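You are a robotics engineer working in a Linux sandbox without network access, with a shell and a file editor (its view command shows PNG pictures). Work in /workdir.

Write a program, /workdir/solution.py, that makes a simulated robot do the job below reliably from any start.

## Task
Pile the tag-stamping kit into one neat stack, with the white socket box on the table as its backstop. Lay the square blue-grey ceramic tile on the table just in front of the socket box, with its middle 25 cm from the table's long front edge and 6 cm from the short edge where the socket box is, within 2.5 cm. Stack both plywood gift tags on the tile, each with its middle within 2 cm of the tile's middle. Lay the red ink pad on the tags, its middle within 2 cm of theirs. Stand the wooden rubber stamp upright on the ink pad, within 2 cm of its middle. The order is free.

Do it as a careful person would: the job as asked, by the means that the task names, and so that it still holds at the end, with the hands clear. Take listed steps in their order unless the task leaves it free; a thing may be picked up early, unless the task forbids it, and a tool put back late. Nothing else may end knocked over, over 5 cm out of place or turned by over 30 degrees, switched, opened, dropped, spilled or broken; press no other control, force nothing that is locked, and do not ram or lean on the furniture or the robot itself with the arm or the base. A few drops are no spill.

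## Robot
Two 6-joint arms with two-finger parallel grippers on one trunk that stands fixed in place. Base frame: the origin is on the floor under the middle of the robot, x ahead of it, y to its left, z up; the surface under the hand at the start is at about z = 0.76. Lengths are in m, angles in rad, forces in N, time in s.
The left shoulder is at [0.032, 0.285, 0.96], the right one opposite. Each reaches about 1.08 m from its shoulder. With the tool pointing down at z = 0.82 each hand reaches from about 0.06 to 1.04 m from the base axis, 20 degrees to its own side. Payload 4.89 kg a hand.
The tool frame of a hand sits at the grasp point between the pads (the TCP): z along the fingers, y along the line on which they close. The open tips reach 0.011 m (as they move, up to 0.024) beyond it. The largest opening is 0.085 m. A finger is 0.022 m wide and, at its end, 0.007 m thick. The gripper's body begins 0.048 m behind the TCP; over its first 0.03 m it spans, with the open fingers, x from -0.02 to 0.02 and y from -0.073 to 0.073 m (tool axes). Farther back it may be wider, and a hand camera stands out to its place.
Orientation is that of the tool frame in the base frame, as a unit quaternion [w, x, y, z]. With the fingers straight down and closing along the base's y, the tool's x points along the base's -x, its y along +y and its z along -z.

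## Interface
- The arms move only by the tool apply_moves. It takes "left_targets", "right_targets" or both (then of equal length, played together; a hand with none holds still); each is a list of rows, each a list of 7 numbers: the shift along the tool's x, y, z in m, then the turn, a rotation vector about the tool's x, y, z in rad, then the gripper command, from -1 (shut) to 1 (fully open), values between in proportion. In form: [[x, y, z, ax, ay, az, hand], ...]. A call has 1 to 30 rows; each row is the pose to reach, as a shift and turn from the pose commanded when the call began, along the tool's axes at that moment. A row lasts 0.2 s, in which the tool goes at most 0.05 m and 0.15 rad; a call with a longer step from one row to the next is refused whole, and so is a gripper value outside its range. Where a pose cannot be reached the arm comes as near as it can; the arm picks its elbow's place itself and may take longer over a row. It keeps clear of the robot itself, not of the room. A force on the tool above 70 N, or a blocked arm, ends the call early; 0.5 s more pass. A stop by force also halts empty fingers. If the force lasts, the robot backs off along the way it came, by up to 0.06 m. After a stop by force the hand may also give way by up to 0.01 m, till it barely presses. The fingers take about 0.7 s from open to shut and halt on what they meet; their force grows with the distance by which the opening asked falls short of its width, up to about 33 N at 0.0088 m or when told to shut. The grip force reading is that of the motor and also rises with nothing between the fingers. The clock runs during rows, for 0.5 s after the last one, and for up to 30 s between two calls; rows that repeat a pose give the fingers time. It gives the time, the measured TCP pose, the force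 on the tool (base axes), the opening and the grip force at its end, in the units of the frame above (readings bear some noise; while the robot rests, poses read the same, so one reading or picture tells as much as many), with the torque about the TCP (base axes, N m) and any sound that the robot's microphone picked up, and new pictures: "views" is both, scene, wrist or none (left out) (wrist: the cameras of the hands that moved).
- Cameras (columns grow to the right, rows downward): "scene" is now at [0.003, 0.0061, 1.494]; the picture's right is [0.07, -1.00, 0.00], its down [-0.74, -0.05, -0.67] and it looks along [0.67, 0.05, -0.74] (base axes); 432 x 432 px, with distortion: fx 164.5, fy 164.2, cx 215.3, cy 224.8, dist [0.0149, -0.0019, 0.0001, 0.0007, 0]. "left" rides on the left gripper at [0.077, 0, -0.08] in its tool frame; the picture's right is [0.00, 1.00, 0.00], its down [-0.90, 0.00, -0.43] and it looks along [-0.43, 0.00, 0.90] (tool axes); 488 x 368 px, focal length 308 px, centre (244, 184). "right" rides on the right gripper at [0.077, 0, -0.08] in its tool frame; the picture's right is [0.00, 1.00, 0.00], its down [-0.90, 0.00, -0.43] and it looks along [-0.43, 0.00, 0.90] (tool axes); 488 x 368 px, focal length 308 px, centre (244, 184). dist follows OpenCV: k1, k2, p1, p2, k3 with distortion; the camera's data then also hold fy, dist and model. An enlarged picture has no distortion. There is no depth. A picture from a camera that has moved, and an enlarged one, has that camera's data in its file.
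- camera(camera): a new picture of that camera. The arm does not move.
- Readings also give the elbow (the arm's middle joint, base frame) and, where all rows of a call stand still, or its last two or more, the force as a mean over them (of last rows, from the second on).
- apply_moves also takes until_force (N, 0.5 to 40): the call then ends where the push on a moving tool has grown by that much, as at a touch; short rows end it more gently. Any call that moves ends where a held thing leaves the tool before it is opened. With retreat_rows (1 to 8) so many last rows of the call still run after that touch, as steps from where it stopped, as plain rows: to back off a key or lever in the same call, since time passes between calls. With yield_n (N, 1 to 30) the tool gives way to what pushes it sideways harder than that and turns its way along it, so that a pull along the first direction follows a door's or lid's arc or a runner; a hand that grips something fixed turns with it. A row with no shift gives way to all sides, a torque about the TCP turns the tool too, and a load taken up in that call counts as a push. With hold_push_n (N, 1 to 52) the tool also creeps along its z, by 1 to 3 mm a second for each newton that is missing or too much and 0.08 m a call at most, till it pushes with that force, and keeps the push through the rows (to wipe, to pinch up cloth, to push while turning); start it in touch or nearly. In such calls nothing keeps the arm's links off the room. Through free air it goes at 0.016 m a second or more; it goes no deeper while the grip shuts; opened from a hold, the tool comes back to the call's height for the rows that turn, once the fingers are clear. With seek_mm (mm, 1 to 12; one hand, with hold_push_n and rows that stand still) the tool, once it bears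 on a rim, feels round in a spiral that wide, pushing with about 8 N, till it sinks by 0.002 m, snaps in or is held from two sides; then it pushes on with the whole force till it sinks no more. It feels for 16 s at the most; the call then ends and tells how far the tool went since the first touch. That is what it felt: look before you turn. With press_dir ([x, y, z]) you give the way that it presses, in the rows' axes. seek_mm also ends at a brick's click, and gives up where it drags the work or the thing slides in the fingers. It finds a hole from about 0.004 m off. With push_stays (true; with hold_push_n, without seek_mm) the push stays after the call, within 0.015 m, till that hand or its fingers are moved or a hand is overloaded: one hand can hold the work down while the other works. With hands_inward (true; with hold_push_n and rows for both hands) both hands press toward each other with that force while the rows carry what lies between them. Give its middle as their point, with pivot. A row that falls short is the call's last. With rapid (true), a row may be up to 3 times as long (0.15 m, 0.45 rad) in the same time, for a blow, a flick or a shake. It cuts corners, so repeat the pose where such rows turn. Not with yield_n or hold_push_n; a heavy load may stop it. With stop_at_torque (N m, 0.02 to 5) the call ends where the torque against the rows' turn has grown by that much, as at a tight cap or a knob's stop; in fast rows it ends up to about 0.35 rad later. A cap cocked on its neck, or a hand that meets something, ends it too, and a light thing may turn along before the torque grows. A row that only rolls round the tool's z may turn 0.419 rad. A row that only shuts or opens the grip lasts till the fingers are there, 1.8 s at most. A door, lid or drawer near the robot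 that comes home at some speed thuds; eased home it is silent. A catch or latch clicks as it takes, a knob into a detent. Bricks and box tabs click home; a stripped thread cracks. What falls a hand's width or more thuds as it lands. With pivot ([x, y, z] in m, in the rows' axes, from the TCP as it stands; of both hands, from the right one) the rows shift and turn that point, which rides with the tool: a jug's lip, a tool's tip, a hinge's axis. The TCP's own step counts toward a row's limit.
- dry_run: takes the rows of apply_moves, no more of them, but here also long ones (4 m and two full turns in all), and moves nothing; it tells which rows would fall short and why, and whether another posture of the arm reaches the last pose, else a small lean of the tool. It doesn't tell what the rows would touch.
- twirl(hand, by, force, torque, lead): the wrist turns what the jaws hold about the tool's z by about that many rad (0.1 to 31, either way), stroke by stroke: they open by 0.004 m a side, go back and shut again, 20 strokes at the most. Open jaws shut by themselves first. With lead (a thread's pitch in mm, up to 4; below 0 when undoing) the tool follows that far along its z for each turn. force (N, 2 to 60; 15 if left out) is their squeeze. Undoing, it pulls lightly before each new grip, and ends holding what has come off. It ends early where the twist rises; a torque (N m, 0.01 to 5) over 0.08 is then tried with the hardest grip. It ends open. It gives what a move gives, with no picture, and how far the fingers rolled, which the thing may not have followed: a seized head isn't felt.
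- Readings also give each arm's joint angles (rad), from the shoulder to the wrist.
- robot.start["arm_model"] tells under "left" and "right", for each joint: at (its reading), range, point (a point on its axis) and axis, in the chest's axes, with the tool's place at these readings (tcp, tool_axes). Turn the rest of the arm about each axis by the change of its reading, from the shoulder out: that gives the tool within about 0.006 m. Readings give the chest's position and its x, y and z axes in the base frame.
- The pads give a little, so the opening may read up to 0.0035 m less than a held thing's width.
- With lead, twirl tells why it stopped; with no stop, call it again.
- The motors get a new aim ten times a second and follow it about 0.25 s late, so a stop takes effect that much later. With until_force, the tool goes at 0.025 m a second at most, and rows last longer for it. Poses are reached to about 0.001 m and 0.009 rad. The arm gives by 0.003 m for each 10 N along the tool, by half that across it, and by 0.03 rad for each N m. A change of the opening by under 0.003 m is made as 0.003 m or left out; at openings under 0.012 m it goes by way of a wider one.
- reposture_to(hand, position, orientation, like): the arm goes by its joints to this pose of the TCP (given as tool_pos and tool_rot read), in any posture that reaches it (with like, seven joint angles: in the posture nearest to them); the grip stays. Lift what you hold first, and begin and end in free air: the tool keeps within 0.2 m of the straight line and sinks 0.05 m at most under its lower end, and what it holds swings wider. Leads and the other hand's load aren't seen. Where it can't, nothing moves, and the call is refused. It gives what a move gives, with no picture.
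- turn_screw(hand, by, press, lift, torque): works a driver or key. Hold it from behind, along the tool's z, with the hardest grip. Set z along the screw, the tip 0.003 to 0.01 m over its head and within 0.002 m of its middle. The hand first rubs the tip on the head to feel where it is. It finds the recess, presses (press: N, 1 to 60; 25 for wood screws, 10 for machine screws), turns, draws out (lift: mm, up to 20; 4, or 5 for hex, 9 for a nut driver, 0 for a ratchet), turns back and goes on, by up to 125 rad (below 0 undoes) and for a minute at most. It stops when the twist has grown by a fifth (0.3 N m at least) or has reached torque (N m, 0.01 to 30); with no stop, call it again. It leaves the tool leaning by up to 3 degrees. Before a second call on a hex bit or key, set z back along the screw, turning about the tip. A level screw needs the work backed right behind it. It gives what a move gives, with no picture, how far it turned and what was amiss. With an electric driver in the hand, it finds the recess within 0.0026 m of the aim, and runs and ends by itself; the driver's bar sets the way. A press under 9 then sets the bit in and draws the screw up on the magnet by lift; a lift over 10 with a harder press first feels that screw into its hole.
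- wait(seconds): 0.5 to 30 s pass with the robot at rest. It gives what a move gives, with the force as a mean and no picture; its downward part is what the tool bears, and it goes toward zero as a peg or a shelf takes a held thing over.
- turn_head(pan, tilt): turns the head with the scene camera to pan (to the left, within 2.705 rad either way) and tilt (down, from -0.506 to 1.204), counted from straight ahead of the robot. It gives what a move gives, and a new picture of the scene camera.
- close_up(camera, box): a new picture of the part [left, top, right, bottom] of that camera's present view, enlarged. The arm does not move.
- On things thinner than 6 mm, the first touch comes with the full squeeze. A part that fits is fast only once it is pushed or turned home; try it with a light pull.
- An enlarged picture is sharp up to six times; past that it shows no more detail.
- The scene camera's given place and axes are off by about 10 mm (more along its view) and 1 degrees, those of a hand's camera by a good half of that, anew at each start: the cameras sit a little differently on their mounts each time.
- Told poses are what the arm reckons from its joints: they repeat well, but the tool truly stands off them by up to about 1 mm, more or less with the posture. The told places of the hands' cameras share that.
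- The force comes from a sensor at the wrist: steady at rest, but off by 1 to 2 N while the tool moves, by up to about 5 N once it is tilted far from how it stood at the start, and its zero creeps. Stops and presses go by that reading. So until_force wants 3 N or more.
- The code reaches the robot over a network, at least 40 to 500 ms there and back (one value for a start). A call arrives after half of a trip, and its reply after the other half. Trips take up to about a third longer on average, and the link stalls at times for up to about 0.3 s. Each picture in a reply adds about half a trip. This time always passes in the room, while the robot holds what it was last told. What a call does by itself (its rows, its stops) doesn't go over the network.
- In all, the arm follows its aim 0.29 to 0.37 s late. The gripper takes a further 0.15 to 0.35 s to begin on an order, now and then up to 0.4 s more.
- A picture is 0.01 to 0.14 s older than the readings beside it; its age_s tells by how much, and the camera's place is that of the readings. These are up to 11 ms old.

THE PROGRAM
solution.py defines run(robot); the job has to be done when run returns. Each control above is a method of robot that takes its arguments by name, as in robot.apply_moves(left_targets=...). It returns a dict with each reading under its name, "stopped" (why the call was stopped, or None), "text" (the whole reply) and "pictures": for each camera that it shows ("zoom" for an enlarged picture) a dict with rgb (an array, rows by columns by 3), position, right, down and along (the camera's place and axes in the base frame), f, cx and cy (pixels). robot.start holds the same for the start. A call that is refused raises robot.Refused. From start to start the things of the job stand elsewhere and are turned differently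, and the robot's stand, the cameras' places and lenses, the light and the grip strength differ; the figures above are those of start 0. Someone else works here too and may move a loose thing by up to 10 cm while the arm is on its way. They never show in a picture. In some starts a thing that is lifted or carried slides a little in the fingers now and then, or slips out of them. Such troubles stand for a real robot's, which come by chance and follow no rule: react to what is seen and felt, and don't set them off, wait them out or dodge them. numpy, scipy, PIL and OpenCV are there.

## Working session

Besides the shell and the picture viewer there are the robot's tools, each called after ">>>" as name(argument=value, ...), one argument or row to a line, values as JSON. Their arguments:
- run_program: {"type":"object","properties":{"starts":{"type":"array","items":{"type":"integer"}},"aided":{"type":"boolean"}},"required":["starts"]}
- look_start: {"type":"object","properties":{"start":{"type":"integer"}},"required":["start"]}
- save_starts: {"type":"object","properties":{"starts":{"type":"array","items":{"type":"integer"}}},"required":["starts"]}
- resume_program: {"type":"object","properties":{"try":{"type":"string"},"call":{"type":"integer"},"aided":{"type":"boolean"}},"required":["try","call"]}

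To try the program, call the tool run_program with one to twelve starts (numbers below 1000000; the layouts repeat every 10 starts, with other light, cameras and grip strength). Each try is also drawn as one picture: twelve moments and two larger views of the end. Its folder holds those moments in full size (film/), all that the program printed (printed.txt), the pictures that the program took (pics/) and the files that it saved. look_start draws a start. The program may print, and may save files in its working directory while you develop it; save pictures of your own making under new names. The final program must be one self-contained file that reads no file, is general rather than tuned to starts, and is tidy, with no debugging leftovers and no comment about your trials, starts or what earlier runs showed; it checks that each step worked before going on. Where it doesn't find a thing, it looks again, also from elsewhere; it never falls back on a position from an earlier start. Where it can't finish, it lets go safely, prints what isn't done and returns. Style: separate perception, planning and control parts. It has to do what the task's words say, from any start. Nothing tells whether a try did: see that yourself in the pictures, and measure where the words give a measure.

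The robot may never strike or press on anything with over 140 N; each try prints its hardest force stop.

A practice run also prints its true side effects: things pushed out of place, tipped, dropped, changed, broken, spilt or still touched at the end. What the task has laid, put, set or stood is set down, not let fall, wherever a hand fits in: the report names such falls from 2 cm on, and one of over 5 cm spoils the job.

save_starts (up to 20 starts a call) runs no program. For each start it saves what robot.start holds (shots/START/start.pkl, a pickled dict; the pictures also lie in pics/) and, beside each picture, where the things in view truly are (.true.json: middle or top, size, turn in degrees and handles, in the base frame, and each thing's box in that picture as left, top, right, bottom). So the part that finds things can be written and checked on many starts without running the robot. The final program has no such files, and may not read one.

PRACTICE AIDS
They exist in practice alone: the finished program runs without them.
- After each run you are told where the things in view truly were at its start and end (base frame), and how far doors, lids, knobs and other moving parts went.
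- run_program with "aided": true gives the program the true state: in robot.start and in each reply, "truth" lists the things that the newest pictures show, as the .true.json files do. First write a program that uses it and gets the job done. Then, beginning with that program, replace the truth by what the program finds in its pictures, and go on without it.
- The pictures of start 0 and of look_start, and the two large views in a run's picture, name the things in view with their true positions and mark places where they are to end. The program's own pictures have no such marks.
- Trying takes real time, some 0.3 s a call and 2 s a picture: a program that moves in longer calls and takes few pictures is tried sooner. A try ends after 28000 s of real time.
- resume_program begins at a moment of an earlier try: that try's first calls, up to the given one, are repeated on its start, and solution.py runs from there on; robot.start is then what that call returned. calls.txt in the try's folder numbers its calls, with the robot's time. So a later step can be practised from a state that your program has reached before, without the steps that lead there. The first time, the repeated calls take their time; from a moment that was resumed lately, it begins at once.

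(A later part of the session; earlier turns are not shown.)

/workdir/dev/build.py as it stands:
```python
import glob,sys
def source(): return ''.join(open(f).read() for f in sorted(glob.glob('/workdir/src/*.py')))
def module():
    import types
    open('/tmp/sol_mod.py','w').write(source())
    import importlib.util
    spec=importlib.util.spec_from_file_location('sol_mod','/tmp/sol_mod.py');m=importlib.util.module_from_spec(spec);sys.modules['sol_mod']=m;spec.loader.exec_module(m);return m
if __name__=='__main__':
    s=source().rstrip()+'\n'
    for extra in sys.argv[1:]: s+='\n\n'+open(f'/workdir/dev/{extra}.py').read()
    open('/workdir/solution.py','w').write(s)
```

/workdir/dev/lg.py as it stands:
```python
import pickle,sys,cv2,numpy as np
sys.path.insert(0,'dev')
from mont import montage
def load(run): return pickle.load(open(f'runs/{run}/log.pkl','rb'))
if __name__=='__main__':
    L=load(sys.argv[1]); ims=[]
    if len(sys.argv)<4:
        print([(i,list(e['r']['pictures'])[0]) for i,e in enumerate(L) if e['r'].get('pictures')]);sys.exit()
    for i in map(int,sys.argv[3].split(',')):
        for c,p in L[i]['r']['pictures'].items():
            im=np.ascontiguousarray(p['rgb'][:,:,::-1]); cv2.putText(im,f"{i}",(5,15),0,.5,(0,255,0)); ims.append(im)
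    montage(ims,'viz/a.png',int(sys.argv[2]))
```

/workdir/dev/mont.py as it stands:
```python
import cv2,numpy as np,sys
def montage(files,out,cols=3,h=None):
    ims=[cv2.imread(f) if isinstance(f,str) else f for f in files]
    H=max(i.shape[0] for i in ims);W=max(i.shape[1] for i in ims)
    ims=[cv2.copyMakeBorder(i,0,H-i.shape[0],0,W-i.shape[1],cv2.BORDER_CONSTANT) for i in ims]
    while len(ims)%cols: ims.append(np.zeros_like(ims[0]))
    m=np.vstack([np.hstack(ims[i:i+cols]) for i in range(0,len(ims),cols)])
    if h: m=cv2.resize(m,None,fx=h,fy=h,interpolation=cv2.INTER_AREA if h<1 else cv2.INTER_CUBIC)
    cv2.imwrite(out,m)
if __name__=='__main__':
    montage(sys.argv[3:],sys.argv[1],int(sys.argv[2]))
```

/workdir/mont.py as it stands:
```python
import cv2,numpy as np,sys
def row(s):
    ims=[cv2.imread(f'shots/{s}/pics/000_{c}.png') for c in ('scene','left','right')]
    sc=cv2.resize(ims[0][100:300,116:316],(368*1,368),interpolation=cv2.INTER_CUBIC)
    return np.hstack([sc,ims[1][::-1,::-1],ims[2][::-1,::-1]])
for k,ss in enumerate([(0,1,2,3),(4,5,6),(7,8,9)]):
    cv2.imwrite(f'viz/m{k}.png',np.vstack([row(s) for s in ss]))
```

```bash
cd /workdir && cat > dev/calls.py <<'E'
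import sys,numpy as np
from lg import load
L=load(sys.argv[1]); a,b=int(sys.argv[2]),int(sys.argv[3])
side=sys.argv[4] if len(sys.argv)>4 else 'right'
for i in range(a,b+1):
    e=L[i]; r=e['r']; kw={k:v for k,v in e['kw'].items() if 'targets' not in k}
    n=len(e['kw'].get(side+'_targets',[]))
    p=r.get(side+'_tool_pos')
    print(i,e['name'],n,kw,'t%.1f'%r.get('clock',0), None if p is None else np.round(p,4), 'F',r.get(side+'_force'),'w',r.get(side+'_width'),'g',r.get(side+'_grasp_force'),(r.get('stopped') or '')[:150])
    if len(sys.argv)>5: print('    ',r['text'][:600].replace('\n',' | '))
E
cd dev; cd ..; python3 - <<'E'
import sys; sys.path.insert(0,'dev')
E
python3 dev/calls.py 013_start20 71 82; python3 dev/calls.py 013_start20 88 101;  python3 dev/calls.py 013_start20 107 120
```

```text
71 apply_moves 4 {'until_force': 6} t182.9 [ 0.5586 -0.0708  0.7825] F [-0.6, 0.3, 0.5] w 0.0684 g 0.0 
72 apply_moves 13 {'until_force': 3.5} t185.2 [ 0.5584 -0.0707  0.7776] F [-0.8, 0.3, 1.0] w 0.0684 g 0.1 stopped in row 8 (right hand): the force on the tool changed by as much as was asked; the commanded pose now lies on the row's line, as far along as t
73 apply_moves 1 {} t186.4 [ 0.5572 -0.0708  0.7809] F [-0.6, 0.4, 0.2] w 0.0684 g 0.1 
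74 apply_moves 4 {} t188.5 [ 0.5575 -0.0705  0.7821] F [-1.2, 1.0, 2.7] w 0.0499 g 21.7 
75 apply_moves 17 {} t192.8 [ 0.6382 -0.1509  0.7984] F [-0.4, -0.5, -0.3] w 0.0499 g 21.8 
76 camera 0 {'camera': 'right'} t0.0 None F None w None g None 
77 apply_moves 3 {} t194.9 [ 0.6526 -0.1651  0.7951] F [-0.7, -0.5, 0.0] w 0.0499 g 22.0 
78 apply_moves 24 {'until_force': 3.5} t198.1 [ 0.6526 -0.1646  0.7902] F [-1.7, -1.3, 10.2] w 0.0392 g 1.5 stopped in row 12 (right hand): the force on the tool changed by as much as was asked; the commanded pose now lies on the row's line, as far along as 
79 apply_moves 4 {} t201.1 [ 0.6527 -0.1645  0.7907] F [0.4, -0.8, -0.1] w 0.0684 g 0.1 
80 apply_moves 6 {} t203.2 [ 0.6531 -0.1644  0.9053] F [-0.4, -0.6, -0.4] w 0.0684 g 0.1 
81 camera 0 {'camera': 'right'} t0.0 None F None w None g None 
82 apply_moves 24 {} t209.6 [ 0.648  -0.1591  0.9096] F [0.7, -0.5, 0.3] w 0.0684 g 0.1 
88 apply_moves 4 {'until_force': 6} t218.1 [ 0.6458 -0.1564  0.7828] F [0.0, 0.2, 0.1] w 0.0684 g 0.0 
89 apply_moves 13 {'until_force': 3.5} t220.6 [ 0.646  -0.1565  0.7774] F [0.0, -1.2, 1.1] w 0.0689 g 1.1 stopped in row 9 (right hand): the force on the tool changed by as much as was asked; the commanded pose now lies on the row's line, as far along as t
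90 apply_moves 1 {} t221.7 [ 0.6448 -0.1573  0.7805] F [0.2, -0.8, 0.2] w 0.0684 g 0.1 
91 apply_moves 4 {} t224.0 [ 0.6447 -0.1572  0.782 ] F [-0.6, -0.8, 3.5] w 0.0499 g 22.1 
92 apply_moves 3 {} t225.6 [ 0.633  -0.1418  0.799 ] F [0.0, -1.1, 0.2] w 0.0499 g 22.2 
93 camera 0 {'camera': 'right'} t0.0 None F None w None g None 
94 apply_moves 3 {} t227.7 [ 0.6494 -0.1567  0.7948] F [-0.3, -0.5, 0.5] w 0.0499 g 22.3 
95 apply_moves 24 {'until_force': 3.5} t231.6 [ 0.6494 -0.1565  0.782 ] F [0.5, -0.6, 1.3] w 0.0499 g 21.9 stopped in row 16 (right hand): the force on the tool changed by as much as was asked; the commanded pose now lies on the row's line, as far along as 
96 apply_moves 1 {} t232.8 [ 0.649  -0.1566  0.7847] F [0.1, 0.0, -0.3] w 0.0499 g 21.9 
97 apply_moves 12 {'until_force': 5} t235.2 [ 0.6644 -0.1727  0.7851] F [-0.3, -1.0, 0.4] w 0.0499 g 22.0 stopped in row 8 (right hand): the force on the tool changed by as much as was asked; the commanded pose now lies on the row's line, as far along as t
98 apply_moves 21 {'until_force': 3.5} t236.5 [ 0.6643 -0.1724  0.785 ] F [-0.4, -1.0, 1.0] w 0.0499 g 21.8 stopped in row 3 (right hand): the force on the tool changed by as much as was asked; the commanded pose now lies on the row's line, as far along as t
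99 apply_moves 4 {} t238.7 [ 0.6643 -0.1724  0.7851] F [-0.4, -1.0, 0.7] w 0.068 g 0.0 
100 apply_moves 7 {} t241.0 [ 0.6638 -0.1725  0.9093] F [-0.8, -1.1, -0.2] w 0.068 g 0.0 
101 camera 0 {'camera': 'right'} t0.0 None F None w None g None 
107 apply_moves 4 {'until_force': 6} t248.4 [ 0.669  -0.1789  0.7877] F [-0.3, -0.8, 0.0] w 0.068 g 0.1 
108 apply_moves 1 {} t249.5 [ 0.6691 -0.179   0.7869] F [0.4, -0.7, 0.2] w 0.068 g 0.0 
109 apply_moves 4 {} t251.9 [ 0.669  -0.1789  0.787 ] F [0.1, -0.4, 0.7] w 0.0499 g 21.5 
110 apply_moves 7 {} t254.2 [ 0.6404 -0.1485  0.7995] F [-0.1, -0.5, -0.2] w 0.0499 g 21.5 
111 camera 0 {'camera': 'right'} t0.0 None F None w None g None 
112 apply_moves 3 {} t256.4 [ 0.655  -0.1617  0.7941] F [-0.5, 0.0, -0.1] w 0.0499 g 21.5 
113 apply_moves 24 {'until_force': 3.5} t259.8 [ 0.655  -0.1616  0.7851] F [-0.4, -1.3, 1.1] w 0.0499 g 21.8 stopped in row 13 (right hand): the force on the tool changed by as much as was asked; the commanded pose now lies on the row's line, as far along as 
114 apply_moves 1 {} t261.0 [ 0.6548 -0.1617  0.7876] F [0.0, -0.6, 0.1] w 0.0499 g 21.4 
115 apply_moves 16 {'until_force': 5} t263.9 [ 0.6767 -0.1844  0.7889] F [0.2, -0.4, 0.8] w 0.0499 g 22.1 stopped in row 11 (right hand): the force on the tool changed by as much as was asked; the commanded pose now lies on the row's line, as far along as 
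116 apply_moves 21 {'until_force': 3.5} t265.3 [ 0.6765 -0.1842  0.7887] F [0.4, -0.2, 1.1] w 0.0499 g 22.5 stopped in row 3 (right hand): the force on the tool changed by as much as was asked; the commanded pose now lies on the row's line, as far along as t
117 apply_moves 4 {} t267.6 [ 0.6765 -0.1842  0.7887] F [0.0, -0.3, 0.1] w 0.068 g 0.1 
118 apply_moves 7 {} t270.1 [ 0.6763 -0.1847  0.9086] F [-0.2, -0.7, 0.2] w 0.068 g 0.1 
119 camera 0 {'camera': 'right'} t0.0 None F None w None g None 
120 apply_moves 4 {} t272.4 [ 0.677  -0.1854  0.8339] F [-0.1, -0.4, 0.4] w 0.068 g 0.0 
```

```bash
cd /workdir && cat > /tmp/tt.py <<'E'
import sys,numpy as np
sys.path.insert(0,'dev')
from lg import load
for run in sys.argv[1:]:
    L=load(run)
    k=next(i for i,e in enumerate(L) if e['kw'].get('until_force'))
    while not L[k]['r']['stopped']: k+=1
    r=L[k]['r']; print(run,k,r['right_tool_pos'],r['right_tool_rot'],r['right_width'])
    for i,e in enumerate(L[:k+8]):
        if e['r'].get('pictures') and i>k-8:
            print('  ',i,'t',[ (t['name'][:7],np.round(t['centre'],3).tolist(),t['yaw']) for t in e['r'].get('truth') or [] if t['name'] in('plywood gift tag','drip tile','ink pad','rubber stamp')])
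E
python3 /tmp/tt.py 013_start21 013_start25 013_start26; head -20 runs/013_start26/printed.txt | cut -c1-200
```

```text
013_start21 28 [0.7116, 0.0213, 0.7731] [0.002, 0.385, 0.923, -0.001] 0.0851
   22 t [('drip ti', [0.815, 0.09, 0.763], -135.0), ('plywood', [0.836, -0.025, 0.761], -135.0), ('plywood', [0.729, -0.043, 0.761], -135.0), ('ink pad', [1.064, 0.189, 0.767], -135.0), ('rubber ', [0.929, 0.067, 0.792], -135.0)]
   24 t [('drip ti', [0.815, 0.09, 0.763], -135.0), ('plywood', [0.836, -0.025, 0.761], -135.0), ('plywood', [0.729, -0.043, 0.761], -135.0), ('ink pad', [1.064, 0.189, 0.767], -135.0), ('rubber ', [0.929, 0.067, 0.792], -135.0)]
   26 t [('drip ti', [0.815, 0.09, 0.763], -135.0), ('plywood', [0.836, -0.025, 0.761], -135.0), ('plywood', [0.729, -0.043, 0.761], -135.0), ('ink pad', [1.064, 0.189, 0.767], -135.0), ('rubber ', [0.929, 0.067, 0.792], -135.0)]
   30 t [('drip ti', [0.815, 0.09, 0.763], -135.0), ('plywood', [0.836, -0.025, 0.761], -135.0), ('plywood', [0.715, 0.024, 0.761], -155.0), ('ink pad', [1.064, 0.189, 0.767], -135.0), ('rubber ', [0.929, 0.067, 0.792], -135.0)]
   31 t [('drip ti', [0.815, 0.09, 0.763], -135.0), ('plywood', [0.836, -0.025, 0.761], -135.0), ('plywood', [0.715, 0.024, 0.761], -155.0), ('ink pad', [1.064, 0.189, 0.767], -135.0), ('rubber ', [0.929, 0.067, 0.792], -135.0)]
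   33 t [('drip ti', [0.815, 0.09, 0.763], -135.0), ('plywood', [0.836, -0.025, 0.761], -135.0), ('plywood', [0.715, 0.024, 0.761], -155.0), ('ink pad', [1.064, 0.189, 0.767], -135.0), ('rubber ', [0.929, 0.067, 0.792], -135.0)]
013_start25 28 [0.7541, -0.1331, 0.7734] [-0.002, 0.384, 0.923, 0.006] 0.0851
   22 t [('drip ti', [0.743, 0.021, 0.763], -135.0), ('plywood', [0.689, -0.115, 0.761], -135.0), ('plywood', [0.602, -0.075, 0.761], -135.0), ('ink pad', [0.823, 0.106, 0.767], -135.0), ('rubber ', [0.907, -0.111, 0.792], -135.0)]
   24 t [('drip ti', [0.743, 0.021, 0.763], -135.0), ('plywood', [0.689, -0.115, 0.761], -135.0), ('plywood', [0.602, -0.075, 0.761], -135.0), ('ink pad', [0.823, 0.106, 0.767], -135.0), ('rubber ', [0.907, -0.111, 0.792], -135.0)]
   26 t [('drip ti', [0.743, 0.021, 0.763], -135.0), ('plywood', [0.689, -0.115, 0.761], -135.0), ('plywood', [0.602, -0.075, 0.761], -135.0), ('ink pad', [0.823, 0.106, 0.767], -135.0), ('rubber ', [0.907, -0.111, 0.792], -135.0)]
   30 t [('drip ti', [0.743, 0.021, 0.763], -135.0), ('plywood', [0.777, -0.075, 0.761], -136.0), ('plywood', [0.602, -0.075, 0.761], -135.0), ('ink pad', [0.823, 0.106, 0.767], -135.0), ('rubber ', [0.907, -0.111, 0.792], -135.0)]
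   31 t [('drip ti', [0.743, 0.021, 0.763], -135.0), ('plywood', [0.777, -0.075, 0.761], -136.0), ('plywood', [0.602, -0.075, 0.761], -135.0), ('ink pad', [0.823, 0.106, 0.767], -135.0), ('rubber ', [0.907, -0.111, 0.792], -135.0)]
   33 t [('drip ti', [0.743, 0.021, 0.763], -135.0), ('plywood', [0.777, -0.075, 0.761], -136.0), ('plywood', [0.602, -0.075, 0.761], -135.0), ('ink pad', [0.823, 0.106, 0.767], -135.0), ('rubber ', [0.907, -0.111, 0.792], -135.0)]
   34 t [('drip ti', [0.743, 0.021, 0.763], -135.0), ('plywood', [0.777, -0.075, 0.761], -136.0), ('plywood', [0.602, -0.075, 0.761], -135.0), ('ink pad', [0.823, 0.106, 0.767], -135.0), ('rubber ', [0.907, -0.111, 0.792], -135.0)]
013_start26 28 [0.8335, -0.0899, 0.7721] [0.004, 0.376, 0.927, -0.001] 0.0853
   22 t [('drip ti', [0.822, 0.013, 0.763], -135.0), ('plywood', [0.733, -0.104, 0.761], -135.0), ('plywood', [0.688, -0.074, 0.761], -135.0), ('ink pad', [1.022, 0.126, 0.767], -135.0), ('rubber ', [0.779, 0.098, 0.792], -135.0)]
   24 t [('drip ti', [0.822, 0.013, 0.763], -135.0), ('plywood', [0.733, -0.104, 0.761], -135.0), ('plywood', [0.688, -0.074, 0.761], -135.0), ('ink pad', [1.022, 0.126, 0.767], -135.0), ('rubber ', [0.779, 0.098, 0.792], -135.0)]
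   26 t [('drip ti', [0.822, 0.013, 0.763], -135.0), ('plywood', [0.733, -0.104, 0.761], -135.0), ('plywood', [0.688, -0.074, 0.761], -135.0), ('ink pad', [1.022, 0.126, 0.767], -135.0), ('rubber ', [0.779, 0.098, 0.792], -135.0)]
   30 t [('drip ti', [0.822, 0.013, 0.763], -135.0), ('plywood', [0.733, -0.104, 0.761], -135.0), ('plywood', [0.688, -0.074, 0.761], -135.0), ('ink pad', [1.022, 0.126, 0.767], -135.0), ('rubber ', [0.779, 0.098, 0.792], -135.0)]
   31 t [('drip ti', [0.822, 0.013, 0.763], -135.0), ('plywood', [0.733, -0.104, 0.761], -135.0), ('plywood', [0.688, -0.074, 0.761], -135.0), ('ink pad', [1.022, 0.126, 0.767], -135.0), ('rubber ', [0.779, 0.098, 0.792], -135.0)]
   34 t [('drip ti', [0.822, 0.013, 0.763], -135.0), ('plywood', [0.733, -0.104, 0.761], -135.0), ('plywood', [0.688, -0.074, 0.761], -135.0), ('ink pad', [1.022, 0.126, 0.767], -135.0), ('rubber ', [0.779, 0.098, 0.792], -135.0)]
survey z 0.7611 site [0.047 0.244] corner [ 0.5464 -0.0677] 
#35 slide right gift tag (0.105 0.160 0.001) h-14 l0 o40 by [0.    0.025 0.   ]
#46 carry right gift tag (0.108 0.182 0.001) h44 l10 o68 off0 -> (0.220 0.250 0.001) h-1 z0.016
#63 carry right tile (0.250 0.143 0.003) h-44 l0 o85 off0 -> STACK+0(0.047 0.244 0.003) h-44 z0.016
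#82 carry right gift tag (0.095 0.107 0.001) h46 l10 o68 off0 -> STACK+0(0.046 0.244 0.007) h-44 z0.018
#101 carry right gift tag (0.220 0.251 0.001) h-1 l10 o68 off0 -> STACK+0(0.046 0.244 0.010) h-44 z0.021
  #106 in hand [ 1.1 -0.3  1. ] 0.0 e[ 1 -1  3],-0 t11
  #108 STOP stopped in row 21 (right hand): the held thing left the tool; the commanded pose is now the measured one
Setback: the load slipped out of the fingers
  #111  tag MOVED 9 to (0.047 0.204 0.001) e[ 0 -1 -4],1 t7 |  tag MOVED 37 to (0.009 0.249 0.007) e[ 2 -3  2],1 t0
#117 slide right gift tag (0.011 0.247 0.007) h46 l0 o40 by [ 0.055 -0.071  0.   ]
  #122  tag MOVED 89 to (0.104 0.136 0.001) e[ 2  1 -4],2 t7 |  tag MOVED 7 to (0.064 0.179 0.001) e[ 1 -1 -4],1 t0
  #124  tag MOVED 6 to (0.061 0.185 0.001) e[ 3 -7 -4],1 t0
  #125  tag e[ 3 -2 -4],1 t7 |  tag MOVED 4 to (0.058 0.188 0.001) e[  3 -11  -4],0 t0
  #128  tag e[ 3  1 -4],3 t7 |  tag MOVED 10 to (0.068 0.188 0.001) e[10 -5 -4],1 t0
  #130  tag MOVED 7 to (0.061 0.185 0.001) e[ 3 -7 -4],0 t0
  #131  tag e[ 3 -2 -4],1 t7 |  tag e[ 3 -7 -4],-0 t0
  #134  tag MOVED 4 to (0.107 0.137 0.001) e[ 5  2 -4],5 t7 |  tag MOVED 13 to (0.070 0.195 0.001) e[17 -8 -4],1 t0
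  #136  tag MOVED 6 to (0.101 0.139 0.001) e[ 3 -4 -4],3 t7 |  tag MOVED 13 to (0.061 0.185 0.001) e[ 3 -7 -4],1 t0
  #137  tag e[ 3 -2 -4],1 t7 |  tag e[  3 -10  -4],2 t0
```

```bash
cd /workdir && cat dev/grips.py dev/e5.py | head -90; for s in 20 21 22 23 24 25 26 27 28 29; do head -2 runs/013_start$s/printed.txt | cut -c1-170; done
```

```text
import sys,glob,numpy as np
from lg import load
from scipy.spatial.transform import Rotation as R
from build import module
S=module()
for run in sys.argv[1:]:
    L=load(run)
    for i,e in enumerate(L):
        if e['name']!='apply_moves': continue
        for side in('left','right'):
            rows=e['kw'].get(side+'_targets')
            if not rows: continue
            o=(rows[-1][6]+1)/2*.085; r=e['r']; p=L[i-1]['r']
            if abs(o-.038)<.0015 and p.get(side+'_width',0)>.055:
                w,x,y,z=r[side+'_tool_rot'];M=R.from_quat([x,y,z,w]).as_matrix()
                t=L[i-2]['r']
                n=L[i+1]['r']
                print(run,i,side,'touch z %.4f f%.1f w%.4f'%(t[side+'_tool_pos'][2],t[side+'_force'][2],t[side+'_width']),'| pre z %.4f f%.1f'%(p[side+'_tool_pos'][2],p[side+'_force'][2]),'| z %.4f fz %.1f w %.4f gf %.0f roll %.3f lean %.2f'%(r[side+'_tool_pos'][2],r[side+'_force'][2],r[side+'_width'],r[side+'_grasp_force'],M[2,1],M[2,0]),'FAIL' if r[side+'_width']<.045 else 'slip' if n.get(side+'_width',1)<.045 else '')
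def run(robot):
    global SQUEEZE
    hands={a:Hand(robot,a) for a in ARMS}
    hands[ARMS[1]].travel(ARMS[1].parking,.91,.085)
    h=hands[ARMS[0]];arm=ARMS[0]
    ts=sorted((t for t in robot.start['truth'] if 'tag' in t['name']),key=lambda t:-t['centre'][0])
    pos=np.r_[ts[0]['centre'][:2],.76];rng=np.random.default_rng(0)
    h.travel(np.r_[pos+[-.03,0,.12],.78,0],.91,.068)
    for sq,press,lean in ((.006,.001,0),(.006,.001,10),(.006,.001,18),(.012,.001,10)):
      out=[]
      for o in (2,-2,0,-1,1,-3,3,-2,0,2):
        SQUEEZE=sq
        r=robot.camera(camera='right')
        t=min((t for t in r['truth'] if 'tag' in t['name']),key=lambda t:np.linalg.norm(t['centre']-pos))
        th=Thing(TAG,rigid((*t['centre'][:2],.76),(0,0,np.radians(t['yaw']))))
        hd=np.pi/4+wrap(th.yaw-np.pi/4,np.pi)
        off=direction(hd+np.pi/2)*o/1000
        pose=arm.unwound(fingertip_poses([th.pose[:3,3]+off],[hd],[np.radians(lean)],.05))[0]
        g=Grasp(arm,th,pose,.068,.05,0.0,True)
        try:
            h.travel(g.hover,.8,.068)
            growth=(tip_reach(.05)-tip_reach(.068))*np.cos(pose[4])
            ex=meet(h,g,growth)
            h.move(shifted(pose,(ex-press)*UP));h.grip(.05)
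            up=shifted(pose,.018*UP);tn=up+[-.04,0,0,-.8,0]
            home=arm.unwound(fingertip_poses([pos],[np.pi/4],[np.radians(lean)],.05))[0]
            h.move(up,tn,up,shifted(home,.005*UP));h.touch_down(.01)
            out.append('ok')
        except Setback as e: out.append(str(e)[4:8]+str(o))
        h.release(.068);h.move(shifted(h.pose,.06*UP))
      print(sq,press,lean,out)
survey z 0.7592 site [0.047 0.243] corner [ 0.4777 -0.0574] 
  #32  tag MOVED 56 to (0.086 0.209 0.001) e[ 0 -2  0],0 t0 |  tag e[-4 -4  0],0 t0
survey z 0.7621 site [0.047 0.243] corner [ 0.5847 -0.0218] 
  #30  tag MOVED 68 to (0.123 0.059 0.001) e[-2 -1  3],-0 t0
survey z 0.7600 site [0.047 0.243] corner [ 0.5155 -0.0199] 
  #31 tile MOVED 37 to (0.430 0.155 0.003) e[-2  6  0],-2 t0
survey z 0.7595 site [0.047 0.243] corner [ 0.5504 -0.0552] 
#35 carry right gift tag (0.073 0.174 0.001) h45 l10 o68 off0 -> (0.220 0.070 0.001) h-45 z0.028
survey z 0.7597 site [0.047 0.243] corner [ 0.5523 -0.0573] 
#36 carry left tile (0.424 0.123 0.003) h-45 l5 o85 off0 -> STACK+0(0.047 0.243 0.003) h-45 z0.016
survey z 0.7624 site [0.047 0.243] corner [ 0.514 -0.092] 
  #30  tag MOVED 97 to (0.197 0.174 0.001) e[-1  0  3],-0 t0
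survey z 0.7611 site [0.047 0.244] corner [ 0.5464 -0.0677] 
#35 slide right gift tag (0.105 0.160 0.001) h-14 l0 o40 by [0.    0.025 0.   ]
survey z 0.7600 site [0.047 0.243] corner [ 0.5862 -0.0213] 
#36 carry left stamp (0.108 0.172 0.032) h45 l0 o44 off0 -> (0.340 0.050 0.032) h45 z0.016
survey z 0.7599 site [0.047 0.243] corner [ 0.5879 -0.0202] 
#36 carry left stamp (0.074 0.182 0.032) h45 l0 o44 off0 -> (0.480 0.050 0.032) h45 z0.028
survey z 0.7597 site [0.047 0.243] corner [ 0.5522 -0.0573] 
#34 carry right gift tag (0.068 0.175 0.001) h45 l10 o68 off0 -> (0.220 0.210 0.001) h45 z0.028
```

```bash
cd /workdir && python3 dev/calls.py 013_start26 27 29; python3 dev/calls.py 013_start26 101 109; cat dev/recarve.py dev/sc.py | head -60; ls dev; python3 dev/lg.py 013_start26 | cut -c1-400; python3 dev/lg.py 013_start26 3 4,6,9,11,13,15,18,20,22,24,26,106 2>&1 | tail -1
```

```text
27 apply_moves 23 {} t78.7 [ 0.8332 -0.0898  0.7877] F [0.3, 0.7, 0.4] w 0.0853 g 0.1 
28 apply_moves 24 {'until_force': 3.5} t83.2 [ 0.8335 -0.0899  0.7721] F [-0.3, 0.3, 1.5] w 0.0853 g 0.4 stopped in row 19 (right hand): the force on the tool changed by as much as was asked; the commanded pose now lies on the row's line, as far along as 
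29 apply_moves 24 {} t92.0 [ 0.7556 -0.0854  0.8293] F [-1.7, 0.7, 1.4] w 0.0751 g 0.1 
101 apply_moves 4 {'until_force': 6} t211.1 [ 0.8753 -0.085   0.7846] F [-0.7, -0.5, -0.2] w 0.0681 g 0.0 
102 apply_moves 13 {'until_force': 3.5} t213.5 [ 0.8754 -0.0847  0.78  ] F [-0.5, -0.1, 1.0] w 0.0681 g 0.3 stopped in row 9 (right hand): the force on the tool changed by as much as was asked; the commanded pose now lies on the row's line, as far along as t
103 apply_moves 1 {} t214.6 [ 0.8763 -0.085   0.7828] F [-0.5, 0.0, -0.2] w 0.0681 g 0.0 
104 apply_moves 4 {} t216.6 [ 0.8766 -0.085   0.7844] F [-0.7, -0.6, 2.1] w 0.0499 g 33.8 
105 apply_moves 13 {} t220.1 [ 0.7067 -0.1598  0.8023] F [-1.4, 0.0, 0.5] w 0.0497 g 34.5 
106 camera 0 {'camera': 'right'} t0.0 None F None w None g None 
107 apply_moves 3 {} t221.9 [ 0.7238 -0.1748  0.8103] F [-1.5, 0.2, 0.5] w 0.0497 g 34.8 
108 apply_moves 24 {'until_force': 3.5} t226.6 [ 0.7235 -0.1746  0.7936] F [-1.1, -0.3, 1.4] w 0.038 g 0.4 stopped in row 21 (right hand): the held thing left the tool; the commanded pose is now the measured one
109 apply_moves 4 {} t228.7 [ 0.7235 -0.1746  0.7936] F [-1.3, -0.5, 0.3] w 0.0681 g 0.0 
import sys,pickle,numpy as np,itertools,copy
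from t_track import *
from sc import draw
from mont import montage
ims=[]
for run in sys.argv[1:]:
    sc0=loadsc(run)
    V=[v for i,v,*_ in itertools.islice(views(run),11)][1:]
    sc0._carve(V)
    d=list(pickle.load(open(f'runs/{run}/scene.pkl','rb')));d[1]=sc0.clutter;pickle.dump(tuple(d),open(f'runs/{run}/scene.pkl','wb'))
    ims.append(cv2.resize(draw(sc0),None,fx=.7,fy=.7,interpolation=cv2.INTER_NEAREST))
montage(ims,'viz/a.png',3)
import sys,pickle,numpy as np,cv2
from build import module
from mont import montage
S=module()
def load(run):
    tb,cl,th,cams=pickle.load(open(f'runs/{run}/scene.pkl','rb'))
    sc=S.Scene(S.Table(**tb));sc.clutter=cl
    K={k.name:k for k in S.LAYERS};sc.things=[S.Thing(K[n],p) for n,p in th]
    return sc
def draw(sc):
    h=S.Room(sc.table,sc.things,S.clutter_heights(sc.clutter))._maps[0][60:760,80:560]
    return np.ascontiguousarray(cv2.applyColorMap(np.clip(h/0.075*255,0,255).astype('u1'),cv2.COLORMAP_TURBO).transpose(1,0,2)[::-1,::-1])
if __name__=='__main__':
    montage([draw(load(r)) for r in sys.argv[1:]],'viz/a.png',2)
build.py
calls.py
chroma.py
col.py
cord.py
cord2.py
debug.py
e1.py
e2.py
e3.py
e4.py
e5.py
exp_base.py
g.py
grips.py
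inhand.py
judge.py
layouts.py
lg.py
meas.py
mont.py
pp.py
reach0.py
recarve.py
runs.txt
sc.py
show.py
side.py
sub.py
t5.py
t_plan.py
t_survey.py
t_track.py
[(0, 'scene'), (3, 'scene'), (4, 'zoom'), (5, 'zoom'), (7, 'left'), (9, 'left'), (11, 'left'), (14, 'left'), (18, 'right'), (20, 'right'), (22, 'right'), (24, 'right'), (26, 'right'), (30, 'zoom'), (31, 'right'), (34, 'right'), (40, 'right'), (42, 'zoom'), (43, 'right'), (45, 'right'), (51, 'right'), (56, 'right'), (58, 'zoom'), (59, 'right'), (62, 'right'), (68, 'right'), (76, 'right'), (78, 'zoo
```

```bash
cd /workdir && python3 dev/lg.py 013_start26 4 5,7,9,11,14,18,20,22,24,26,100,106; cat dev/t_survey.py dev/t_track.py
```

```text
import sys,pickle,time,numpy as np,cv2
from build import module
from mont import montage
S=module()
from scipy.spatial.transform import Rotation
def mkview(e,cams,table):
    r=e['r'];(c,p),=r['pictures'].items()
    if c in('zoom','scene'): return S.View(p,cams['scene'],table)
    return S.View(p,cams[c],table,(tool_of(p),r.get(c+'_width',.085)))
def tool_of(p):
    M=np.array([p['right'],p['down'],p['along']]).T@np.array([[0,1,0],[-.9025,0,-.4307],[-.4307,0,.9025]])
    T=np.eye(4);T[:3,:3]=M;T[:3,3]=p['position']-M@[.077,0,-.08];return T
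def errs(things,T):
    out=[]
    nm={'tile':'drip tile','gift tag':'plywood gift tag','ink pad':'ink pad','stamp':'rubber stamp'}
    for t in things:
        c=[x for x in T if x['name']==nm[t.kind.name]]
        if not c: out.append(t.kind.name+' ?');continue
        x=min(c,key=lambda x:np.linalg.norm(x['centre']-t.middle))
        out.append('%s %s %.1f'%(t.kind.name,((t.middle-x['centre'])*1000).round(1),np.degrees(S.wrap(t.yaw-np.radians(x['yaw']),t.kind.period))))
    return ' | '.join(out)
def survey(run):
    L=pickle.load(open(f'runs/{run}/log.pkl','rb'))
    cams={c:S.Camera(np.eye(4)) for c in('scene','left','right')}
    t0=time.time();table=S.find_table(mkview(L[2],cams,None),.76)
    T=[t for e in L[:9] for t in e['r']['truth']];tb=[t for t in T if 'table' in t['name']][0]
    C=np.array(tb['top'])-np.array([.7+.385,.7-.385,0])*.70711
    print(run,'coarse',(table.corner-C).round(4),table.along.round(3),table.inward.round(3),round(time.time()-t0,1))
    views=[mkview(e,cams,table) for e in L[3:9]+[L[2]]]
    sc=S.Scene(table);sc.survey(views,views[-1]);print('  z',sc.table.height.round(4),errs(sc.things,T),round(time.time()-t0,1))
    sc.refine(views,.76);print('  ',(sc.table.corner-C).round(4),round(np.degrees(S.bearing(sc.table.along)),2),errs(sc.things,T),round(time.time()-t0,1))
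    return L,cams,sc,views
def draw(view,things,rgb):
    im=np.ascontiguousarray(rgb[...,::-1])
    for t in things:
        for h in view.hulls(t.pose,t.kind.shown): cv2.polylines(im,[np.round(h*8).astype('i4')],True,(0,255,0),1,cv2.LINE_AA,3)
    return im
if __name__=='__main__':
    ims=[]
    for run in sys.argv[1:]:
        L,cams,sc,views=survey(run)
        top=(sc.clutter*np.arange(1,19)).max(2)
        ims.append(cv2.resize(cv2.applyColorMap((top*14).astype('u1'),cv2.COLORMAP_TURBO).transpose(1,0,2)[::-1,::-1],None,fx=3,fy=3,interpolation=0))
    montage(ims,'viz/a.png',2)
"""Run Scene.update on logged pictures, from the true state (optionally with one thing displaced)."""
import sys,pickle,time,numpy as np,cv2
from multiprocessing import Pool
from lg import load
from sc import S,load as loadsc
from scipy.spatial.transform import Rotation as R
K={'drip tile':S.TILE,'plywood gift tag':S.TAG,'ink pad':S.PAD,'rubber stamp':S.STAMP}
def cams(run):
    return {k:S.Camera(**v) for k,v in pickle.load(open(f'runs/{run}/scene.pkl','rb'))[3].items()}
def views(run):
    """(index, view, true things, held, side)"""
    L=load(run);sc=loadsc(run);C=cams(run);state={};things=sc.things;opening={'left':1,'right':1}
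    for i,e in enumerate(L):
        r=e['r'];state.update({k:v for k,v in r.items() if k.startswith(('left_','right_'))})
        if not r.get('pictures') or i==0 or 'scene' in r['pictures']: continue
        for k in K:
            tr=[t for t in r['truth'] if t['name']==k];mine=[t for t in things if t.kind is K[k]]
            if len(tr)==2 and sum(np.linalg.norm(a['centre']-b.middle) for a,b in zip(tr,mine))>sum(np.linalg.norm(a['centre']-b.middle) for a,b in zip(tr[::-1],mine)): tr=tr[::-1]
            if len(tr)==1: mine=[min(mine,key=lambda m:np.linalg.norm(m.middle-tr[0]['centre']))]
            for t,m in zip(tr,mine):
                yaw=np.radians(t['yaw'])
                if m.kind is S.TAG: yaw+=np.pi
                m.pose=S.rigid(np.array(t['centre'])-m.kind.size[2]/2*S.UP,yaw*S.UP)
        (name,p),=r['pictures'].items()
        if name=='zoom': v=S.View(p,C['scene'],sc.table);held=False
        else:
            w,x,y,z=state[name+'_tool_rot'];tool=S.rigid(state[name+'_tool_pos'],R.from_quat([x,y,z,w]).as_rotvec())
            v=S.View(p,C[name],sc.table,(tool,state[name+'_width']));held=state[name+'_grasp_force']>8
        yield i,v,sc,held,name
def one(run):
    out=[];n=0;rng=np.random.default_rng(1)
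    for i,v,sc,held,name in views(run):
        if held or i<29: continue
        s2=S.Scene(sc.table);s2.things=[S.Thing(t.kind,S.moved(t.pose,np.r_[rng.normal(0,.001,2),0])) for t in sc.things]
        for t in sorted(s2.things,key=lambda t:t.bottom): t.pose=s2._rested(t,[o for o in s2.things if o.bottom<t.bottom-.001]).pose
        if MODE=='move':
            c=[k for k,t in enumerate(sc.things) if not any(o.lies_on(t) for o in sc.things) and (S.likeness(v,t,v.blind[t.kind]) or 0)>.5 and S.thing_edges(v,t,v.blind[t.kind],2).visible>.75]
            if not c: continue
            k=rng.choice(c);d=rng.uniform(.01,.1);t=s2.things[k]
            t.pose=S.moved(t.pose,d*S.direction(rng.uniform(0,6.3)),rng.normal(0,.3))
            if any(t.overlap(o)>0 for o in s2.things if o is not t) and not any(sc.things[k].overlap(o)>0 for o in sc.things if o is not sc.things[k]): continue
            t.pose=s2._rested(t,[o for o in s2.things if o is not t and S.LAYERS.index(o.kind)<=S.LAYERS.index(t.kind)]).pose
        n+=1
        seen=s2.update(v)
        for j,a in enumerate(s2.things):
            b=min((t for t in sc.things if t.kind is a.kind),key=lambda t:np.linalg.norm(t.middle-a.middle))
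            e=np.linalg.norm(a.middle-b.middle);y=np.degrees(S.wrap(a.yaw-b.yaw,a.kind.period))
            if e>(.005 if name!='zoom' else .008) or abs(y)>8 or not a.upright: out.append('%s #%d %s %s e%s y%.0f %s %s'%(run,i,name,a.kind.name,((a.middle-b.middle)*1000).round(),y,'seen' if a in seen else '','(moved %.0f)'%(d*1000) if MODE=='move' and j==k else ''))
    return n,out
if __name__=='__main__':
    MODE=sys.argv[1]
    with Pool(2) as p: res=p.map(one,sys.argv[2:],1)
    for n,o in res:
        for l in o: print(l)
    print(sum(n for n,o in res),'views',sum(len(o) for n,o in res),'errors')
```

View /workdir/viz/a.png

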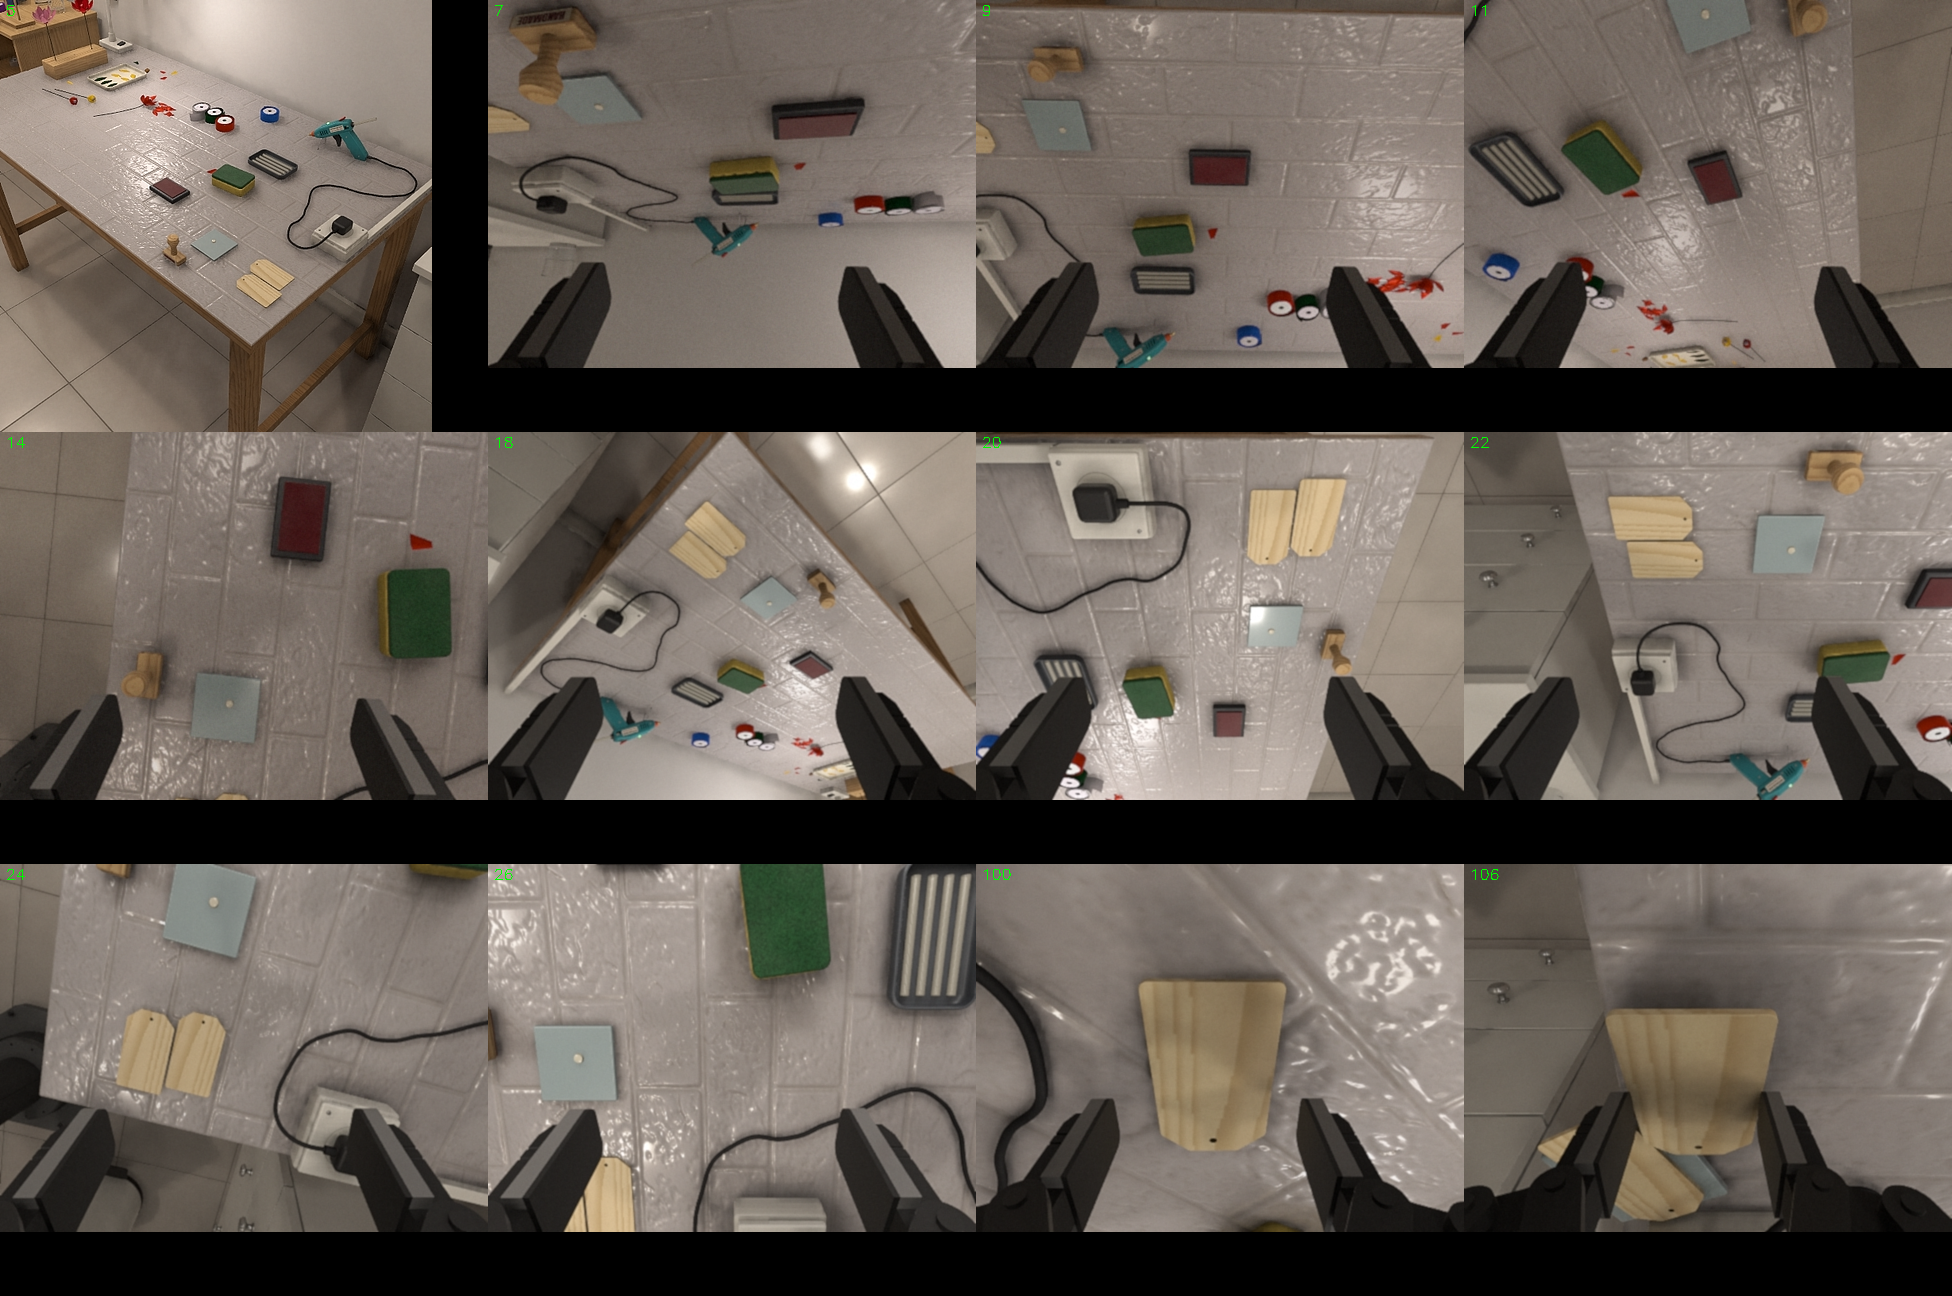

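```bash
cd /workdir && cat > dev/truth.py <<'E'
import sys,numpy as np
from lg import load
L=load(sys.argv[1]); a,b=int(sys.argv[2]),int(sys.argv[3])
tb=next(t for e in L for t in e['r'].get('truth') or [] if 'table' in t['name'])
C=np.array(tb['top'])-np.array([.7+.385,.7-.385,0])*.70711
A=np.array([[1,1,0],[1,-1,0],[0,0,2**.5]])/2**.5
for i in range(a,min(b+1,len(L))):
    r=L[i]['r']
    if r.get('pictures'):
        print(i,list(r['pictures'])[0],' | '.join('%s %s y%.0f t%s'%(t['name'][-4:],(A@(np.array(t['centre'])-C)).round(3),t['yaw'],t.get('tilt')) for t in r.get('truth') or [] if t['name'] in('plywood gift tag','drip tile','ink pad','rubber stamp') and np.linalg.norm((A@(np.array(t['centre'])-C))[:2]-[.05,.24])<float(sys.argv[4] if len(sys.argv)>4 else 9)))
E
python3 dev/truth.py 013_start26 76 112 0.2; python3 dev/calls.py 013_start26 86 95;  python3 dev/lg.py 013_start26 3 87,95,97,98,106,111
```

```text
76 right tile [0.037 0.244 0.003] y-135 t0 |  tag [0.211 0.25  0.001] y178 t0 |  tag [0.084 0.109 0.001] y-135 t0
78 zoom tile [0.037 0.244 0.003] y-135 t0 |  tag [0.211 0.25  0.001] y178 t0 |  tag [0.084 0.109 0.001] y-135 t0
79 right tile [0.037 0.244 0.003] y-135 t0 |  tag [0.211 0.25  0.001] y178 t0 |  tag [0.084 0.109 0.001] y-135 t0
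81 right tile [0.037 0.244 0.003] y-135 t0 |  tag [0.211 0.25  0.001] y178 t0 |  tag [0.084 0.109 0.001] y-135 t0
87 right tile [0.037 0.244 0.003] y-135 t0 |  tag [0.211 0.25  0.001] y178 t0 |  tag [0.035 0.187 0.017] y135 t0
95 right tile [0.037 0.244 0.003] y-135 t0 |  tag [0.211 0.25  0.001] y178 t0 |  tag [0.037 0.244 0.007] y135 t0
97 zoom tile [0.037 0.244 0.003] y-135 t0 |  tag [0.211 0.25  0.001] y178 t0 |  tag [0.037 0.244 0.007] y135 t0
98 right tile [0.037 0.244 0.003] y-135 t0 |  tag [0.211 0.25  0.001] y178 t0 |  tag [0.037 0.244 0.007] y135 t0
100 right tile [0.037 0.244 0.003] y-135 t0 |  tag [0.211 0.25  0.001] y178 t0 |  tag [0.037 0.244 0.007] y135 t0
106 right tile [0.004 0.253 0.003] y-109 t0 |  tag [0.036 0.183 0.017] y136 t11 |  tag [0.002 0.25  0.007] y165 t0
111 right tile [0.004 0.253 0.003] y-109 t0 |  tag [0.038 0.207 0.007] y137 t7 |  tag [0.001 0.249 0.007] y165 t0
86 apply_moves 17 {} t188.3 [ 0.7073 -0.161   0.7998] F [-1.0, 0.1, 0.4] w 0.0499 g 34.5 
87 camera 0 {'camera': 'right'} t0.0 None F None w None g None 
88 apply_moves 2 {} t190.0 [ 0.7217 -0.1731  0.7971] F [-1.3, 0.4, 0.6] w 0.0499 g 35.2 
89 apply_moves 24 {'until_force': 3.5} t192.8 [ 0.7217 -0.1731  0.7898] F [-1.3, -0.2, 0.9] w 0.0499 g 34.8 stopped in row 11 (right hand): the force on the tool changed by as much as was asked; the commanded pose now lies on the row's line, as far along as 
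90 apply_moves 1 {} t193.8 [ 0.7217 -0.173   0.7924] F [-1.4, -0.2, 0.6] w 0.0499 g 35.1 
91 apply_moves 11 {'until_force': 5} t196.9 [ 0.7494 -0.2013  0.7924] F [-1.2, -0.2, 0.2] w 0.0499 g 34.0 
92 apply_moves 21 {'until_force': 3.5} t198.6 [ 0.7495 -0.2007  0.7903] F [-0.7, 0.3, 1.7] w 0.0499 g 35.0 stopped in row 5 (right hand): the force on the tool changed by as much as was asked; the commanded pose now lies on the row's line, as far along as t
93 apply_moves 4 {} t200.8 [ 0.7495 -0.2007  0.7903] F [-1.1, 0.3, 0.9] w 0.0681 g 0.0 
94 apply_moves 7 {} t203.1 [ 0.7493 -0.2006  0.9104] F [-1.6, -0.3, 0.3] w 0.0681 g 0.0 
95 camera 0 {'camera': 'right'} t0.0 None F None w None g None 
```

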